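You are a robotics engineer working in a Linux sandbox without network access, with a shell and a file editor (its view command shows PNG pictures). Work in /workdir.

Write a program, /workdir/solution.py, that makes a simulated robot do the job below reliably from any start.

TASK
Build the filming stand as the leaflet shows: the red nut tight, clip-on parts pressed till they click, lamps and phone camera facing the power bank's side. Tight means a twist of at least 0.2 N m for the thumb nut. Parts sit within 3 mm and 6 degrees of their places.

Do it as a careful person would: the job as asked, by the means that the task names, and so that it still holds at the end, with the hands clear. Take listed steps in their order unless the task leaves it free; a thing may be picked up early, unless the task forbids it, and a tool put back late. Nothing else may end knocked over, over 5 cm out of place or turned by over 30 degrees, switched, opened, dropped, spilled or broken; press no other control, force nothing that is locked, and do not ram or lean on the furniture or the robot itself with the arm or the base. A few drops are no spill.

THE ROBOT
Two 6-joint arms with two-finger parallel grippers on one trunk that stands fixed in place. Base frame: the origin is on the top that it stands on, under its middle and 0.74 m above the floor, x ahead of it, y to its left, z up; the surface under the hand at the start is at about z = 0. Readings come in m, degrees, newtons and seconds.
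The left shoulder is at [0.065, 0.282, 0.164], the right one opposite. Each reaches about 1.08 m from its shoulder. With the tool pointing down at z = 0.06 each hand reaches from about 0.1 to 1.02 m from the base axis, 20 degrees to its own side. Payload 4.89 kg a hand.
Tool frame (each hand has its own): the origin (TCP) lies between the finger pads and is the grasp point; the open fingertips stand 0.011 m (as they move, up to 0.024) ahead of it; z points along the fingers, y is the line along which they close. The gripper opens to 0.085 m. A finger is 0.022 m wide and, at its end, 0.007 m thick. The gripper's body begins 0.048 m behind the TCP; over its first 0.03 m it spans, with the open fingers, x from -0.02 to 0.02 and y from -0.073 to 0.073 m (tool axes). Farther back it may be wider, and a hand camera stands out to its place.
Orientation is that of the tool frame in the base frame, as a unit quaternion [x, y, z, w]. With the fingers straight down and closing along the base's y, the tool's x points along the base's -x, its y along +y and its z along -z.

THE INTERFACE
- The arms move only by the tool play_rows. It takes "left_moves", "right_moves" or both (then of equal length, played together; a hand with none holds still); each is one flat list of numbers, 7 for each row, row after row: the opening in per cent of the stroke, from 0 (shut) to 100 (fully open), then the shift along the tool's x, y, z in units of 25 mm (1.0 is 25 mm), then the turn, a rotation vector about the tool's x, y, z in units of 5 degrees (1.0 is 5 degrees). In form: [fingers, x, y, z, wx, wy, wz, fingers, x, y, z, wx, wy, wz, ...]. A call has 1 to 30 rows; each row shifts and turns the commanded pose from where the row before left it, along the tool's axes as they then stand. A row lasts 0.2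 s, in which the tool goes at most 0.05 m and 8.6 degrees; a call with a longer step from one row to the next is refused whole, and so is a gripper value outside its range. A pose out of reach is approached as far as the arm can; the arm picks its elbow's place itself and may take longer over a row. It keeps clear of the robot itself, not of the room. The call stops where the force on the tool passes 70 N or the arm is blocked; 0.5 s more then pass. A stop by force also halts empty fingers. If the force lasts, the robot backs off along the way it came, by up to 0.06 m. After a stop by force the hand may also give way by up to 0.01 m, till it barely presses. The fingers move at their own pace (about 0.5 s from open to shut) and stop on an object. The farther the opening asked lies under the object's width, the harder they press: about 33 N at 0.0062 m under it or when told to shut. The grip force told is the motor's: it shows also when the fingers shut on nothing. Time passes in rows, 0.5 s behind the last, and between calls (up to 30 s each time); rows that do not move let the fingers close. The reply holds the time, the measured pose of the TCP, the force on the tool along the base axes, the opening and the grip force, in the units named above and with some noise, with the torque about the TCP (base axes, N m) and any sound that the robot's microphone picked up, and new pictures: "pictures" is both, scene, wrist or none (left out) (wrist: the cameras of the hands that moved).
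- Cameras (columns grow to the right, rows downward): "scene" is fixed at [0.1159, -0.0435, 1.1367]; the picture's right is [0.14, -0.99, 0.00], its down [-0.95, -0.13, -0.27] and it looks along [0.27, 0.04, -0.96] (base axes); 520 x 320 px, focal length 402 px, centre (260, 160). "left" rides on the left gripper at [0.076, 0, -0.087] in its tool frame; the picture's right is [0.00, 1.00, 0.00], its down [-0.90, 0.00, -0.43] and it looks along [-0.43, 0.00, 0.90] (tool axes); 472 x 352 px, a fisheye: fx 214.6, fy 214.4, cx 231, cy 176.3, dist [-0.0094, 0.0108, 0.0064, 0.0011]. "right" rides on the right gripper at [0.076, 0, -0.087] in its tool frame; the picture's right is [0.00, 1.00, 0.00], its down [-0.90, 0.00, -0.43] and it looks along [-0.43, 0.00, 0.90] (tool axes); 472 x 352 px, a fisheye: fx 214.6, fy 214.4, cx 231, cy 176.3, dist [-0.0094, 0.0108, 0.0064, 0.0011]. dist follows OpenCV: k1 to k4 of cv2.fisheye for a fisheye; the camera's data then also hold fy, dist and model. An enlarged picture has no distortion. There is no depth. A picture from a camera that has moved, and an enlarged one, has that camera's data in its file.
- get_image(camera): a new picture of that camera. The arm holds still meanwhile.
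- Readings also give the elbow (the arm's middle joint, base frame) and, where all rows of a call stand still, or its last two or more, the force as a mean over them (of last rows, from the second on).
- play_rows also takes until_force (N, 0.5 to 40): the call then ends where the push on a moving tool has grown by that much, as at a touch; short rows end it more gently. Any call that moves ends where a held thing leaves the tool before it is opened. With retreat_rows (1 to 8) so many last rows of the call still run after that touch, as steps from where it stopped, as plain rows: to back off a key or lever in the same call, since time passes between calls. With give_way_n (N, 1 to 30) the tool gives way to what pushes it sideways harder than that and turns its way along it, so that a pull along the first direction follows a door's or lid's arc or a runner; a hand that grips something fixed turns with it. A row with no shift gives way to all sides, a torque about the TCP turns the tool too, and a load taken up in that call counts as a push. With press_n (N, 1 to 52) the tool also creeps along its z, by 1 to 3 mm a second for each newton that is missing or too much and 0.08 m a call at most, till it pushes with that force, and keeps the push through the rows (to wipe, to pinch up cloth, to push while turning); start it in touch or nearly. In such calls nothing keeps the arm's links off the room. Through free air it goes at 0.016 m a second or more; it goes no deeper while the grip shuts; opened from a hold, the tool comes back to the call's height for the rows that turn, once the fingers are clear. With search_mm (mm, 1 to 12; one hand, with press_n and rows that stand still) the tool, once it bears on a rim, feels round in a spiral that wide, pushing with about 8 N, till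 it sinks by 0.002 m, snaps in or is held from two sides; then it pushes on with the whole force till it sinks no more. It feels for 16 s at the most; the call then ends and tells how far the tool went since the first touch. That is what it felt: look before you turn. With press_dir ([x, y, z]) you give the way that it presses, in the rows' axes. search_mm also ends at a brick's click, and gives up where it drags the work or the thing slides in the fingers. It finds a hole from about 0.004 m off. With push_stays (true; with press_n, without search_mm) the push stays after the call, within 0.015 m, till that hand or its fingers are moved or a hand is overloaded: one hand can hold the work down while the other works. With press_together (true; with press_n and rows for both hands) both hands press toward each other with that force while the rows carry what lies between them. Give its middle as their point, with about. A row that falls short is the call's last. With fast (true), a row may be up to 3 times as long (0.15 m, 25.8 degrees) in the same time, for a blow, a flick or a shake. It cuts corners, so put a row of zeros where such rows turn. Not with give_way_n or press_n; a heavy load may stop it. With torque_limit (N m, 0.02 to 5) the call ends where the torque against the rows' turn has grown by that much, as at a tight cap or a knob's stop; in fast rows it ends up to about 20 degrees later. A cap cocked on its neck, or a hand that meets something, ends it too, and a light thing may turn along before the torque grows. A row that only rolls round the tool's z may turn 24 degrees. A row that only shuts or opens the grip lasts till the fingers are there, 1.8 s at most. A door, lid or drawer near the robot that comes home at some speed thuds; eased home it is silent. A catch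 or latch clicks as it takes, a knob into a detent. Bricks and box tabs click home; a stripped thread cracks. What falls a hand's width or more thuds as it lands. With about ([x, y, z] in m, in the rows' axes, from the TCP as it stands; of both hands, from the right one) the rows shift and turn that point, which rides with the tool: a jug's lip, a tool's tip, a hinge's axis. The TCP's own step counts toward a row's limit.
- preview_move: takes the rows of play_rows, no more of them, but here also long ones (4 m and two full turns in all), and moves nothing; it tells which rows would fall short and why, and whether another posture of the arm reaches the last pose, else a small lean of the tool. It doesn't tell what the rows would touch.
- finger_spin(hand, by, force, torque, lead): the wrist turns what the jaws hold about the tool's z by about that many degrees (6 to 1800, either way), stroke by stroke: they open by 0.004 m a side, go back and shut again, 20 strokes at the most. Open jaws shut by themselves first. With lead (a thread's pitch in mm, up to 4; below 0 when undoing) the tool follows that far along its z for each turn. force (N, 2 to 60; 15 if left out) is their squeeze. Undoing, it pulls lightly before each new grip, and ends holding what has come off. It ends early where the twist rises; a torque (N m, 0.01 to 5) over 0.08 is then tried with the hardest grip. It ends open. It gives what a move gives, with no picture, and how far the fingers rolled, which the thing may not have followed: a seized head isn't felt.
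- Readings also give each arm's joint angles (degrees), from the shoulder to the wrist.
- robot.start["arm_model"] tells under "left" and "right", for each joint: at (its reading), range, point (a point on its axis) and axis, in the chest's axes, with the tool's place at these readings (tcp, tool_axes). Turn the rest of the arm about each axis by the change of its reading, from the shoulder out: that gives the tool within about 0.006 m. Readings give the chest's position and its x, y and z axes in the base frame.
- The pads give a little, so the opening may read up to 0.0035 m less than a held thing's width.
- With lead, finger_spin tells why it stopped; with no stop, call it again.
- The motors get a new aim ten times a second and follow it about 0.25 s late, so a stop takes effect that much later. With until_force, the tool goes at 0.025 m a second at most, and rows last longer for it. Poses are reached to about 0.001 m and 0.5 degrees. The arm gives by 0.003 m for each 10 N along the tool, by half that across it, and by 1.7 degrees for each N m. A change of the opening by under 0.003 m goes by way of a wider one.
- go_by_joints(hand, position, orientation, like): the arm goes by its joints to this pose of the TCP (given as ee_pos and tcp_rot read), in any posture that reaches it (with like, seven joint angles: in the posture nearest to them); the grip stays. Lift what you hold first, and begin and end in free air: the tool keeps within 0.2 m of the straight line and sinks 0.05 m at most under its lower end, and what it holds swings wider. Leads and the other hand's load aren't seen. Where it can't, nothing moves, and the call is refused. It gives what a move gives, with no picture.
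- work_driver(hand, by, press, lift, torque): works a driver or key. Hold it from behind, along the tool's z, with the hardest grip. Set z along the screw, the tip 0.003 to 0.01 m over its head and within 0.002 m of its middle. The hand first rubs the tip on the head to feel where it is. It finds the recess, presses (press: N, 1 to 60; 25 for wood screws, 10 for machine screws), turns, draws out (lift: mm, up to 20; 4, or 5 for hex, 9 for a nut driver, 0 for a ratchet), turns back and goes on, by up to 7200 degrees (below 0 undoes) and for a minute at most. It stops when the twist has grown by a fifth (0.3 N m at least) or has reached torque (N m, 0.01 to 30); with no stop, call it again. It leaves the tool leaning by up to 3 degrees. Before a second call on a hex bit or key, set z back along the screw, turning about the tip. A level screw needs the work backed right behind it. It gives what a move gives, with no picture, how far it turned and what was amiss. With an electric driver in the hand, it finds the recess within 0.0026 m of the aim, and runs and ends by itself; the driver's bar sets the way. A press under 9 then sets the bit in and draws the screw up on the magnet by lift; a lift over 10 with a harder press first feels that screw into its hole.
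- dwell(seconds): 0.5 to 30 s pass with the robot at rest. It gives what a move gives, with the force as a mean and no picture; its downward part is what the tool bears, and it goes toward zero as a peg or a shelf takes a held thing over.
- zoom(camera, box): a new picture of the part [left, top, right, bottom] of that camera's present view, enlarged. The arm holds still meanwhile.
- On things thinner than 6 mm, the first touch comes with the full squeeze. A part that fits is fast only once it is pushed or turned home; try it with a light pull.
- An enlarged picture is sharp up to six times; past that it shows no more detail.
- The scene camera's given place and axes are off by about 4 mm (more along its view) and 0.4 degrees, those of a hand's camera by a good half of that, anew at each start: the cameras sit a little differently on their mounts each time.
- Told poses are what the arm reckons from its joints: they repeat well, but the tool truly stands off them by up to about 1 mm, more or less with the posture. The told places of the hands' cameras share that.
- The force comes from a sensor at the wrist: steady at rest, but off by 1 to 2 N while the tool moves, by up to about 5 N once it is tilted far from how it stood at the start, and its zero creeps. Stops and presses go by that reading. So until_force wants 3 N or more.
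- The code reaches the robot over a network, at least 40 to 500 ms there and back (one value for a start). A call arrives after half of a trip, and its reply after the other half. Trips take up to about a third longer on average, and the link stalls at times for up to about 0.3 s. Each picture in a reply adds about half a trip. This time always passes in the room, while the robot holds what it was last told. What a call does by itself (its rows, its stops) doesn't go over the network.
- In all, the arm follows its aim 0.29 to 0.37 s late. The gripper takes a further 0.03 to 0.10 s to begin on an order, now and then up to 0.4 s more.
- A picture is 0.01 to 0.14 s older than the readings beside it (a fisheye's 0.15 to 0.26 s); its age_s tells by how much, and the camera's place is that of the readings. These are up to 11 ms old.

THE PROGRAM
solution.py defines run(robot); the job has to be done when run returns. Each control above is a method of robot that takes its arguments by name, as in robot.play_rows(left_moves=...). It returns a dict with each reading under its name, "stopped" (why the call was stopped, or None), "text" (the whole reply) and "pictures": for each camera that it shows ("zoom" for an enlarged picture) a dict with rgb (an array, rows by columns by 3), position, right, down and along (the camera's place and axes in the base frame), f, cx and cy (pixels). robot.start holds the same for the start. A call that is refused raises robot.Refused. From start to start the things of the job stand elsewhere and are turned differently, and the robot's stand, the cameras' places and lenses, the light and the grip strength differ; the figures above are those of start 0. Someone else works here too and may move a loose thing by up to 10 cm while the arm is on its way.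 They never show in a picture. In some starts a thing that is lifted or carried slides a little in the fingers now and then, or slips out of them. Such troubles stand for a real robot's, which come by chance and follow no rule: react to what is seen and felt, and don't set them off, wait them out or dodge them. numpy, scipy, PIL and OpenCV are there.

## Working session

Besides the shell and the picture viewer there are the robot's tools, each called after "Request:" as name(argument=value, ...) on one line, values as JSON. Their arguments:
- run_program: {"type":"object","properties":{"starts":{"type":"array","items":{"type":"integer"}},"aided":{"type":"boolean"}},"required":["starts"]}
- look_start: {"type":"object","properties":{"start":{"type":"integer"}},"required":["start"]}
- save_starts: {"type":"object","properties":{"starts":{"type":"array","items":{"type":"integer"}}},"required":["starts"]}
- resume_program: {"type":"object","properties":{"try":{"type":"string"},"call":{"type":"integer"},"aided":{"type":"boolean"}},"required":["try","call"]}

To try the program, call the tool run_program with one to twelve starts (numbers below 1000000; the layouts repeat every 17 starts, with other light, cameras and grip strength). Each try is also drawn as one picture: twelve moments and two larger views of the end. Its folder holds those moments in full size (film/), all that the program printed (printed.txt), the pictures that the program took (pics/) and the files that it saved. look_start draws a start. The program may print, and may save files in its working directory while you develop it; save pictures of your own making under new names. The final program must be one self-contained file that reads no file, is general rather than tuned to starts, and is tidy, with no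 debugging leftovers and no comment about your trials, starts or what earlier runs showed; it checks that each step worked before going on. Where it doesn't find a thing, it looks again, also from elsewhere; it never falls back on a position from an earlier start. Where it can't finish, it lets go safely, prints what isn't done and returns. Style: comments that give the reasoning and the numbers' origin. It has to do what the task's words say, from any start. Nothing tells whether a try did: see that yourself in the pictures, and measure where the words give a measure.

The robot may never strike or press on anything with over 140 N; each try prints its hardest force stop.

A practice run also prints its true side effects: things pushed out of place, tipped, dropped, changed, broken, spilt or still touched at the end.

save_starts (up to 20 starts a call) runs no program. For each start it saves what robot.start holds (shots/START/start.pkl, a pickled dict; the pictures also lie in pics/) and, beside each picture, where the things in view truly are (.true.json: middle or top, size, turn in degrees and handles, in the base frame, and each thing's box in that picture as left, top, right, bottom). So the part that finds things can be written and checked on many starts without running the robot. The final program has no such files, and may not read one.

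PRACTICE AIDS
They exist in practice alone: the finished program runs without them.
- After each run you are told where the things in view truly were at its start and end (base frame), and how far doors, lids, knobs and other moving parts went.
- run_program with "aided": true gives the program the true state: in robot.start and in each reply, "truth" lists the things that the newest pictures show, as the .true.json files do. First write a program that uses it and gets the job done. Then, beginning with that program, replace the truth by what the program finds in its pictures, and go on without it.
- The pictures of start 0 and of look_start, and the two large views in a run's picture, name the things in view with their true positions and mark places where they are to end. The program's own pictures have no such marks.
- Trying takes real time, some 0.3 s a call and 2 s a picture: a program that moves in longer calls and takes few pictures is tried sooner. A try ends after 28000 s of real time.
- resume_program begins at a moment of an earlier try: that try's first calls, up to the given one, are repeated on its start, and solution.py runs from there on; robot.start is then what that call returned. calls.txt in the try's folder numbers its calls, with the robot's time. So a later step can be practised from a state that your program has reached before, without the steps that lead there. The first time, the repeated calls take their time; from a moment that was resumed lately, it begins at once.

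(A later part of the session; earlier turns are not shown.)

```bash
cd /workdir; grep -B3 -A62 "== blue filter" runs/022_start4/log.txt | cut -c1-200
```

```text
  inserted: off [2.3, 3.1, 1.7] [-0.4, -0.3, 0.1]
  look62 windshield: [-0.1, -0.6, 6.0] [0.2, -0.0, 0.0] score 0.52 sup 0.49 seen 0.80 f1388
   truth [([0.316, -0.088, 0.205], 9.0, 'tilt', 1, [0.185, 0.226])] noted [0.3171, -0.0889, 0.1994]
== blue filter call 2324 3132s clicks 5
  look63 blue filter: [-2.4, -0.1, -0.0] [0.0, 0.0, -3.6] score 0.93 sup 0.93 seen 0.57 f1248
  picked blue filter left tilt 0 w2.8 F[0.1, -0.9, -1.2]
  look64 blue filter held: [0.1, 0.1, 0.0] [-0.0, -0.0, -0.0] score 0.94 sup 0.75 seen 0.62 f822
  look65 blue filter held: [0.3, 0.0, 0.6] [0.1, 0.8, 0.0] score 0.96 sup 0.93 seen 0.63 f822
  look66 left lamp: [0.9, 1.0, -0.0] [0.0, 0.0, -1.3] score 0.67 sup 0.70 seen 0.54 f1254
   #2356 t2281 l {'until_force': 3.5} p[407.8, 70.1, 268.7] F[0.1, -0.8, 0.2] M[0.15, 0.05, 0.02] w2.8 stopped in row 18: touch 
   #2358 t2292 l {'until_force': 6} p[407.9, 70.0, 226.1] F[0.1, -0.7, 0.6] M[0.08, -0.02, 0.04] w2.8 stopped in row 17: touch 
  inserted: off [0.2, 1.1, -2.6] [-0.2, -0.0, -0.0]
  look67 blue filter: [-0.0, -0.8, -0.1] [0.9, 0.0, -0.1] score 0.70 sup 0.06 seen 0.60 f1219
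   truth [([0.406, 0.072, 0.184], -128.0, 'tilt', 2, [0.15, 0.218])] noted [0.4073, 0.0698, 0.1859]
== orange filter call 2362 3228s clicks 5
  look68 orange filter: [-3.0, 0.1, -0.0] [0.0, 0.0, -0.7] score 0.94 sup 0.57 seen 0.58 f1217
  picked orange filter right tilt 0 w2.8 F[0.3, -0.1, -0.7]
  look69 orange filter held: [0.1, 0.1, 0.0] [-0.0, -0.0, -0.0] score 0.90 sup 0.60 seen 0.62 f830
  look70 orange filter held: [1.5, 0.1, -2.4] [0.0, -0.0, 0.0] score 0.96 sup 0.94 seen 0.63 f830
  look71 right lamp: [-0.4, -0.6, -0.0] [0.0, 0.0, -1.3] score 0.60 sup 0.59 seen 0.61 f1254
   #2391 t2356 r {'until_force': 3.5} p[261.3, -124.5, 274.9] F[0.3, 0.0, -0.3] M[-0.02, 0.03, -0.01] w2.8 stopped in row 11: touch 
   #2392 t2358 r {'until_force': 6} p[261.4, -124.1, 273.9] F[0.2, -0.3, 0.3] M[0.03, 0.0, -0.02] w2.8 stopped in row 5: touch 
   #2393 t2361 r {'until_force': 9} p[261.0, -124.5, 272.3] F[0.5, 0.5, 1.1] M[-0.02, -0.02, -0.02] w2.8 stopped in row 7: touch 
   #2394 t2363 r {'until_force': 13} p[261.3, -124.3, 271.9] F[0.8, 0.1, 1.9] M[0.08, -0.01, -0.02] w2.8 stopped in row 8: touch 
   #2395 t2381 r {'press_n': 8, 'search_mm': 4, 'press_dir': [0.01, -0.02, 1.0]} p[257.8, -121.8, 269.1] F[-0.8, -5.3, 10.8] M[-0.25, -0.03, -0.05] w3.2  
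       ['the right tool went since the first touch: [-0.0034, 0.0025, -0.0025]']
   #2396 t2383 r {'until_force': 6} p[258.4, -120.8, 269.7] F[1.9, -1.5, 2.7] M[-0.09, -0.14, -0.05] w3.2 stopped in row 4: touch 
   #2397 t2385 r {'until_force': 13} p[258.4, -120.8, 269.7] F[1.8, -0.3, 2.1] M[-0.01, -0.12, -0.02] w2.8 stopped in row 7: touch 
  inserted: off [-3.3, 3.8, 73.8] [0.0, 0.8, 1.8]
!! Trying again: the orange filter stopped 41 mm short of its seat.
  look72 orange filter held: [0.0, 0.0, -0.0] [0.0, -0.0, -0.0] score 0.89 sup 0.12 seen 0.62 f830
  look73 orange filter held: [-1.3, 0.0, -2.7] [0.0, -2.6, 0.0] score 0.95 sup 0.92 seen 0.54 f830
  look74 orange filter held: [0.0, -0.0, -0.0] [-0.0, 0.0, 0.0] score 0.87 sup 0.13 seen 0.62 f830
  look75 orange filter held: [-1.5, 0.0, -2.5] [-0.0, -2.7, 0.0] score 0.92 sup 0.94 seen 0.54 f830
  look76 orange filter held: [0.0, 0.0, -0.0] [0.0, -0.0, 0.0] score 0.90 sup 0.06 seen 0.62 f830
  look77 orange filter held: [5.0, 0.0, -0.8] [-0.0, 2.7, 0.0] score 0.92 sup 0.96 seen 0.70 f830
  look78 orange filter held: [0.0, 0.1, -0.0] [-0.0, 0.0, -0.0] score 0.90 sup 0.13 seen 0.62 f830
  look79 orange filter held: [-1.5, 0.0, -2.4] [0.0, -2.6, 0.0] score 0.96 sup 0.93 seen 0.54 f830
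!! Trying again: the orange filter and its place can't be made out.
   truth foot [([0.332, -0.025, 0.02], -126.0, 'tilt', 0, [0.0, 0.04])] noted [0.331, -0.026, 0.02]
  spot foot 0.35 True [0.331, -0.027, 0.02] yaw -126 lean 0
  look80 orange filter held: [0.0, 0.0, -0.0] [-0.0, -0.0, -0.0] score 0.90 sup 0.12 seen 0.62 f830
  look81 orange filter held: [-1.4, -0.0, -2.4] [0.0, -2.6, 0.0] score 0.96 sup 0.93 seen 0.54 f830
  look82 orange filter held: [0.0, 0.0, -0.0] [0.0, -0.0, -0.0] score 0.88 sup 0.16 seen 0.62 f830
  look83 orange filter held: [-1.8, 0.0, -1.5] [-0.0, -2.4, 0.0] score 0.92 sup 0.93 seen 0.55 f830
  look84 orange filter held: [0.0, 0.0, -0.0] [-0.0, -0.0, -0.0] score 0.90 sup 0.07 seen 0.62 f830
  look85 orange filter held: [-1.5, 0.0, -2.4] [-0.0, -2.6, 0.0] score 0.97 sup 0.96 seen 0.54 f830
  look86 orange filter held: [0.0, -0.0, -0.0] [-0.0, 0.0, 0.0] score 0.87 sup 0.10 seen 0.62 f830
  look87 orange filter held: [-1.3, -0.0, -2.8] [0.0, -2.6, 0.0] score 0.94 sup 0.92 seen 0.54 f830
!! Trying again: the orange filter and its place can't be made out.
   truth foot [([0.332, -0.025, 0.02], -126.0, 'tilt', 0, [0.0, 0.04])] noted [0.331, -0.027, 0.02]
  spot foot 0.34 True [0.331, -0.027, 0.02] yaw -125 lean 0
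  look88 orange filter held: [0.0, 0.0, -0.0] [-0.0, -0.0, 0.0] score 0.90 sup 0.09 seen 0.62 f830
  look89 orange filter held: [-1.5, 0.0, -2.6] [-0.0, -2.7, 0.0] score 0.96 sup 0.92 seen 0.54 f830
  look90 orange filter held: [0.0, -0.0, -0.0] [-0.0, -0.0, 0.0] score 0.88 sup 0.15 seen 0.62 f830
  look91 orange filter held: [-1.7, 0.0, -1.8] [-0.0, -2.5, -0.0] score 0.93 sup 0.93 seen 0.54 f830
  look92 orange filter held: [0.0, 0.0, -0.0] [-0.0, 0.0, -0.0] score 0.90 sup 0.14 seen 0.62 f830
  look93 orange filter held: [3.6, -0.0, -0.9] [0.0, 1.6, 0.0] score 0.96 sup 0.94 seen 0.66 f830
  look94 orange filter held: [0.0, 0.0, -0.0] [0.0, -0.0, -0.0] score 0.86 sup 0.12 seen 0.62 f830
  look95 orange filter held: [-1.3, 0.0, -2.7] [0.0, -2.6, 0.0] score 0.93 sup 0.93 seen 0.54 f830
!! Trying again: the orange filter and its place can't be made out.
   truth foot [([0.332, -0.025, 0.02], -126.0, 'tilt', 0, [0.0, 0.04])] noted [0.331, -0.027, 0.02]
  spot foot 0.35 True [0.331, -0.027, 0.02] yaw -125 lean 0
  look96 orange filter held: [0.0, 0.0, -0.0] [0.0, -0.0, -0.0] score 0.89 sup 0.12 seen 0.62 f830
  look97 orange filter held: [-1.4, 0.1, -2.6] [-0.0, -2.6, 0.0] score 0.96 sup 0.92 seen 0.54 f830
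  look98 orange filter held: [0.0, 0.0, -0.0] [-0.0, 0.0, -0.0] score 0.88 sup 0.17 seen 0.62 f830
```

```bash
cd /workdir && ls dev runs && wc -l dev/*.py
```

```text
dev:
build.sh
data.py
dbg.py
explib.py
fake.py
flow.py
grid.py
layouts.pkl
lib.py
lv.py
measure.py
p1_geom.py
p2_shape.py
p3_view.py
p4_kin.py
p5_parts.py
p6_arm.py
p7_eyes.py
p8_find.py
p9_scout.py
q1_plan.py
q2_build.py
rect.py
spy.py
state.py
truth.py
x_basic.py
x_col.py
x_mech.py
x_pop.py
x_survey.py
x_truthspot.py

runs:
002_start0
003_start0
004_start0
005_start3
006_start0
007_start7
008_start7
009_start12
010_start29
011_start17
011_start18
011_start19
011_start20
011_start21
011_start22
011_start23
011_start24
011_start25
012_start17
012_start18
012_start19
012_start20
012_start21
012_start22
012_start23
012_start24
012_start25
013_start26
013_start27
013_start28
013_start29
013_start30
013_start31
013_start32
013_start33
014_start1
015_start1
016_start1
017_start1
018_start1
019_start1
020_start1
021_start1
021_start11
021_start4
022_start11
022_start12
022_start2
022_start4
022_start5
022_start8
    17 dev/data.py
    11 dev/dbg.py
    42 dev/explib.py
    30 dev/fake.py
    42 dev/flow.py
    15 dev/grid.py
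  1856 dev/lib.py
    53 dev/lv.py
    94 dev/measure.py
   102 dev/p1_geom.py
   159 dev/p2_shape.py
   282 dev/p3_view.py
    77 dev/p4_kin.py
   111 dev/p5_parts.py
   364 dev/p6_arm.py
    79 dev/p7_eyes.py
   121 dev/p8_find.py
   142 dev/p9_scout.py
   126 dev/q1_plan.py
   293 dev/q2_build.py
    19 dev/rect.py
   120 dev/spy.py
     6 dev/state.py
    17 dev/truth.py
    13 dev/x_basic.py
    11 dev/x_col.py
    46 dev/x_mech.py
    14 dev/x_pop.py
    39 dev/x_survey.py
     6 dev/x_truthspot.py
  4307 total
```

```bash
cd /workdir && cat dev/q2_build.py
```

```text
# ----------------------------------------------------------------------------
# Building the stand
# ----------------------------------------------------------------------------

# The leaflet's steps in order: the part, its host, its place on that (mm), how deep the
# two engage (mm), and whether it clips on. Bank and column are one step; the column would
# be in the hand's way.
STEPS = {
    "power bank": ("foot", (0, -36, 16), 7, False),
    "column": ("foot", (0, 30, 16), 24, True),
    "bar": ("column", (0, -14, 110), 18, False),
    "nut": ("bar", (0, 14, 8), 10, False),
    "cradle": ("bar", (0, -17, 8), 10, True),
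    "microphone": ("bar", (60, 15, 8), 12, True),
    "left lamp": ("bar", (-122, 2, 8), 10, True),
    "right lamp": ("bar", (122, 2, 8), 10, True),
    "windshield": ("microphone", (0, 0, 45), 30, False),
    "blue filter": ("left lamp", (0, -15.1, 16.5), 50, False),
    "orange filter": ("right lamp", (0, -15.1, 16.5), 50, False),
    "phone": ("cradle", (0, 0, 15), 16, False),
}
ABOVE = 0.025    # a part is brought this far over its seat's rim for the last look
PITCH = 0.00125  # the stud's thread is M8; six turns take the nut down by 7.6 mm
TIGHT = 0.25     # N m: a quarter more than asked, and just under what the pads can hold
TRIES = 8


class Builder:
    def __init__(self, robot):
        self.robot, self.room = robot, Room(robot)
        self.scout, self.things = Scout(self.room), self.room.things

    def seat(self, thing):
        """Where a part belongs; its host need not be in place yet."""
        host = self.things[STEPS[thing.name][0]]
        return (host.T if host.host or host.name == "foot" else self.seat(host)) @ pose(np.array(STEPS[thing.name][1]) * MM)

    def clicks(self):
        """How many catches are shut, by what was heard: each snaps shut and pops open."""
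        sounds = sum((arm.sounds for arm in self.room.arms.values()), [])
        return sounds.count("snap") - sounds.count("pop")

    # ---- Taking a part and putting it down

    def direct(self, thing, source, most=np.inf):
        """Plans from a pose to the part's seat. The wrist can only spin a nut that it holds upright."""
        lift = STEPS[thing.name][2] * MM + ABOVE
        return plans(self.room, thing, source, self.seat(thing), lift, 0 if thing.kind == "nut" else most)

    def spots(self, thing):
        bar = self.things["bar"]
        return free_spots(self.room, thing, apply(self.seat(bar), bar.skin))

    def take(self, thing, direct=True):
        """Pick a part up with a grip that serves at its seat or else on the open table."""
        staged = (plan for spot in self.spots(thing)[:12:4] for plan in plans(self.room, thing, thing.T, spot, LIFT))
        for arm, grip, A, B in itertools.chain(itertools.islice(self.direct(thing, thing.T), 6 * direct),
                                               itertools.islice(staged, 6)):
            thing.T = A
            arm.set_fingers(opened(grip.width))
            self.room.make_way(arm, [backed(S @ grip.G, d) for S in (A, B) for d in (0, STAND_OFF)], 2 * ARM_GAP)
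            try:
                self.room.travel(arm, backed(A @ grip.G, STAND_OFF), then=[A @ grip.G])
            except NoWay:
                continue
            self.grasp(arm, thing, grip)
            return arm
        raise NoWay(f"no hand can get at the {thing.name}")

    def grasp(self, arm, thing, grip):
        """Look at the part from close by, grip it and lift it off its place."""
        thing.missing = not self.scout.confirm(arm, thing)
        if thing.missing:
            raise Trouble(f"the {thing.name} is no longer where it was")
        if access(self.room, arm, thing, thing.T, grip.G, grip.width, LIFT) < 0:
            raise Trouble(f"the {thing.name} stands otherwise than was planned for")
        at = thing.T @ grip.G
        arm.home_in(backed(at, 0.04), (0, 0, 0), 0.6 * MM)
        if arm.follow([arm.aim @ inv(arm.T) @ at], until_force=5) and apart(arm.T, at)[0] > 1.5 * MM:
            arm.go([backed(arm.T, STAND_OFF)])
            thing.missing = True
            raise Trouble(f"the fingers met something on the way to the {thing.name}")
        arm.set_fingers(0)
        arm.come_to_rest()
        width = arm.opening
        if abs(width - grip.width) > min(0.002, grip.width / 2):
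            self.let_go(arm, grip.width)
            thing.missing = True
            raise Trouble(f"the fingers closed to {width / MM:.0f} mm at the {thing.name}")
        # The pads have centred the part and squared it up.
        off = apply(inv(arm.T), at[:3, 3]) * (1, 0, 1)
        arm.load, arm.hold, arm.width = thing, pose(off) @ inv(grip.G), width
        arm.go([raised(arm.aim, LIFT)], step=0.005)

    @staticmethod
    def let_go(arm, width):
        arm.load = None
        arm.set_fingers(opened(width))
        arm.go([backed(arm.aim, STAND_OFF)], step=0.015)

    def reachable(self, arm, goal, lift):
        """The poses like the goal to which the hand can bring its load, the easiest first."""
        found = berths(self.room, arm, arm.load, goal, inv(arm.hold), arm.width, lift)
        found.sort(key=lambda berth: berth[0] + np.abs(berth[2] - arm.q).max())
        return [S for _, S, _ in found if roomy(self.room, arm, S @ inv(arm.hold), arm.width)]

    def put_down(self, arm):
        """Stand the held part on the open table, if possible where a plain grip leads on to its seat."""
        thing, spots = arm.load, self.spots(arm.load)[:60:3]
        handy = (spot for spot in spots if any(True for _ in self.direct(thing, spot, 1)))
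        for spot in itertools.chain(handy, spots):
            for S in self.reachable(arm, spot, LIFT)[:1]:
                try:
                    self.room.travel(arm, raised(S @ inv(arm.hold), LIFT), then=[S @ inv(arm.hold)])
                except NoWay:
                    continue
                self.scout.look_in_hand(arm)
                arm.go([raised(S @ inv(arm.hold), 0.01)], step=0.01)
                arm.push(0.02, 3.5)
                self.let_go(arm, arm.width)
                thing.T = flat(*thing.T[:2, 3], 0, yaw_of(thing.T))
                return
        raise NoWay(f"there is no room to put the {thing.name} down")

    # ---- Mounting a part

    def vantages(self, arm, over):
        """Poses beside the one over the seat from which the camera sees the seat past
        the held part, and from which the hand can slide across."""
        room, thing, things = self.room, arm.load, self.room.standing()
        host, _, depth, _ = STEPS[thing.name]
        seat = apply(self.seat(thing), [(0, 0, depth * MM * k) for k in (0.5, 1)])
        across = unit(over[:3, 1] * (1, 1, 0))
        away = unit(np.cross(across, (0, 0, 1)))
        for back, side in ((25, 0), (0, 40), (0, -40), (45, 0), (25, 55), (25, -55), (0, 20), (0, -20), (0, 0)):
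            T = moved(over, (back * away + side * across) * MM)
            in_view = [(thing.shape, T @ arm.hold), (gripper(round(arm.width / MM))[0], T)] + room.standing(self.things[host])
            eye = apply(T, self.scout.eyes.in_tool[arm.hand][:3, 3])
            if (abs(side) + back < 25 or not hidden(eye, seat, in_view, 0.002).any()) and all(
                    room.gap(arm, room.posture(arm, between(T, over, s)), things) > 0.003 for s in (0, 0.5)):
                yield T

    def offer(self, arm, turn):
        """Bring the held part just over its seat, by a close look at both.
        Returns the tool's pose at which the part is home."""
        thing = arm.load
        host, depth = self.things[STEPS[thing.name][0]], STEPS[thing.name][2] * MM

        def home():
            return self.seat(thing) @ turn @ inv(arm.hold)

        looks = 0
        for T in itertools.islice(self.vantages(arm, raised(home(), depth + ABOVE)), 4):
            try:
                self.room.travel(arm, T, then=[raised(home(), depth), home()])
            except NoWay:
                continue
            looks += 1
            if self.scout.look_in_hand(arm) and self.scout.confirm(arm, host, self.seat(thing)[:3, 3]):
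                arm.go([raised(home(), depth + ABOVE)], step=0.01, settle=1)
                arm.home_in(raised(home(), depth + 0.004), arm.hold[:3, 3], 0.3 * MM)
                return home()
        if not looks:
            raise NoWay(f"there is no clear way to the place of the {thing.name}")
        self.things["foot"].missing = True
        raise Trouble(f"the {thing.name} and its place can't be made out")

    def insert(self, arm, home):
        """Lower the part into its seat, and press it till it clicks if it clips on."""
        thing, clicks = arm.load, self.clicks()
        _, _, depth, clips = STEPS[thing.name]
        # The nut sinks by 2.4 mm onto the stud's tip, and from there goes down by turning.
        near = depth - 1.2 if thing.kind == "nut" else 2
        for felt, force in ((False, 3.5), (False, 6), (False, 9), (False, 13), (True, 6), (False, 13)):
            if felt:
                arm.feel_in()
            arm.push(arm.T[2, 3] - home[2, 3] + 0.007, force)
            short = (arm.T[2, 3] - home[2, 3]) / MM
            if short < near and (self.clicks() > clicks or not clips):
                return
        arm.go([raised(arm.T, (depth - short) * MM + ABOVE)], step=0.005)
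        raise Trouble(f"the {thing.name} stopped {short:.0f} mm short of its seat")

    def screw_down(self, arm, home):
        """Run the nut down in strokes of the wrist and tighten it."""
        arm.load, start, turns = None, arm.T[:3, 3], 0.0
        # Opened by more than 2.5 mm a side, the fingers' corners would catch the cradle's rail.
        opening = 0.032

        def leeway():
            return np.array(arm.reply[arm.hand + " joints allow a turn about the tool's z of"]) * DEG

        def grip_anew(back):
            # The commanded pose drifts by about 1 mm a stroke; the nut's place follows from the turns.
            arm.set_fingers(opening)
            arm.roll(back, 23 * DEG)
            place = (*start[:2], max(start[2] - turns * PITCH, home[2, 3]))
            arm.follow([moved(arm.aim, place - arm.T[:3, 3])], settle=1)
            arm.set_fingers(0)

        while True:
            stroke = leeway().max() - 10 * DEG
            if arm.roll(stroke, 14 * DEG, PITCH, torque_limit=0.08):
                break
            turns += stroke / (2 * np.pi)
            if turns > 12:
                break
            grip_anew(leeway().min() + 10 * DEG)
        if leeway().max() < 70 * DEG:
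            grip_anew(-80 * DEG)
        twist = 0
        for _ in range(30):
            arm.roll(2 * DEG, 2 * DEG)
            twist = max(twist, arm.twist)
            if twist > TIGHT:
                break
        # The twist turns the column by its play of 2 degrees and out of its catch in the foot.
        arm.roll(-2.5 * DEG, 2.5 * DEG)
        arm.push(0.006, 7)
        arm.set_fingers(opening)
        if twist < 0.21:
            raise Trouble(f"the nut took a twist of {twist:.2f} N m only")

    def install(self, arm):
        """Mount the held part; False if it can't be done with this grip."""
        thing = arm.load
        host, _, depth, _ = STEPS[thing.name]
        if thing.kind == "nut" and (np.hypot(*arm.hold[:2, 3]) > MM or arm.hold[2, 2] > -np.cos(5 * DEG)):
            return False
        for S in self.reachable(arm, self.seat(thing), depth * MM + ABOVE)[:3]:
            try:
                home = self.offer(arm, inv(self.seat(thing)) @ S)
                break
            except NoWay:
                continue
        else:
            return False
        self.insert(arm, home)
        if thing.kind == "nut":
            self.room.make_way(arm, [home @ flat(0, 0, 0, a) for a in np.arange(0, 360, 30) * DEG])
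            self.screw_down(arm, home)
        self.let_go(arm, arm.width)
        thing.T, thing.host = self.seat(thing), self.things[host]
        return True

    def persist(self, thing, action):
        """Try an action on a part till it returns True, looking anew for what went missing."""
        for _ in range(TRIES):
            try:
                for other in (self.things["foot"], thing):
                    if other.missing:
                        self.scout.find(other)
                if action(next((arm for arm in self.room.arms.values() if arm.load), None)):
                    return
            except Lost:
                raise
            except Trouble as trouble:
                print(f"Trying again: {trouble}.")
        raise Trouble(f"{TRIES} tries at the {thing.name} failed")

    def mount(self, thing):
        def action(holder):
            arm = holder or self.take(thing)
            return self.install(arm) or self.put_down(arm)

        self.persist(thing, action)

    def move_aside(self, thing):
        self.persist(thing, lambda holder: self.put_down(holder or self.take(thing, direct=False)) or True)

    def hemmed_in(self):
        """The loose parts that the stand, once it has grown, would leave no fair grip on."""
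        loose = [self.things[name] for name in STEPS if not self.things[name].host]
        places, seats, found = [t.T for t in loose], [self.seat(t) for t in loose], []
        for thing, seat in zip(loose, seats):
            near = shape_gap(thing.shape, thing.T, self.things["bar"].points * (1, 1, 0), within=0.15) < 0.15
            if near and self.things["bar"] in loose[:loose.index(thing)] and not any(True for _ in self.direct(thing, thing.T, 2)):
                found.append(thing)
            thing.T = seat
        for thing, place in zip(loose, places):
            thing.T = place
        return found

    def build(self):
        self.scout.survey()
        for name in STEPS:
            if name == "bar":
                for thing in self.hemmed_in():
                    self.move_aside(thing)
            if not self.things[name].host:
                self.mount(self.things[name])
```

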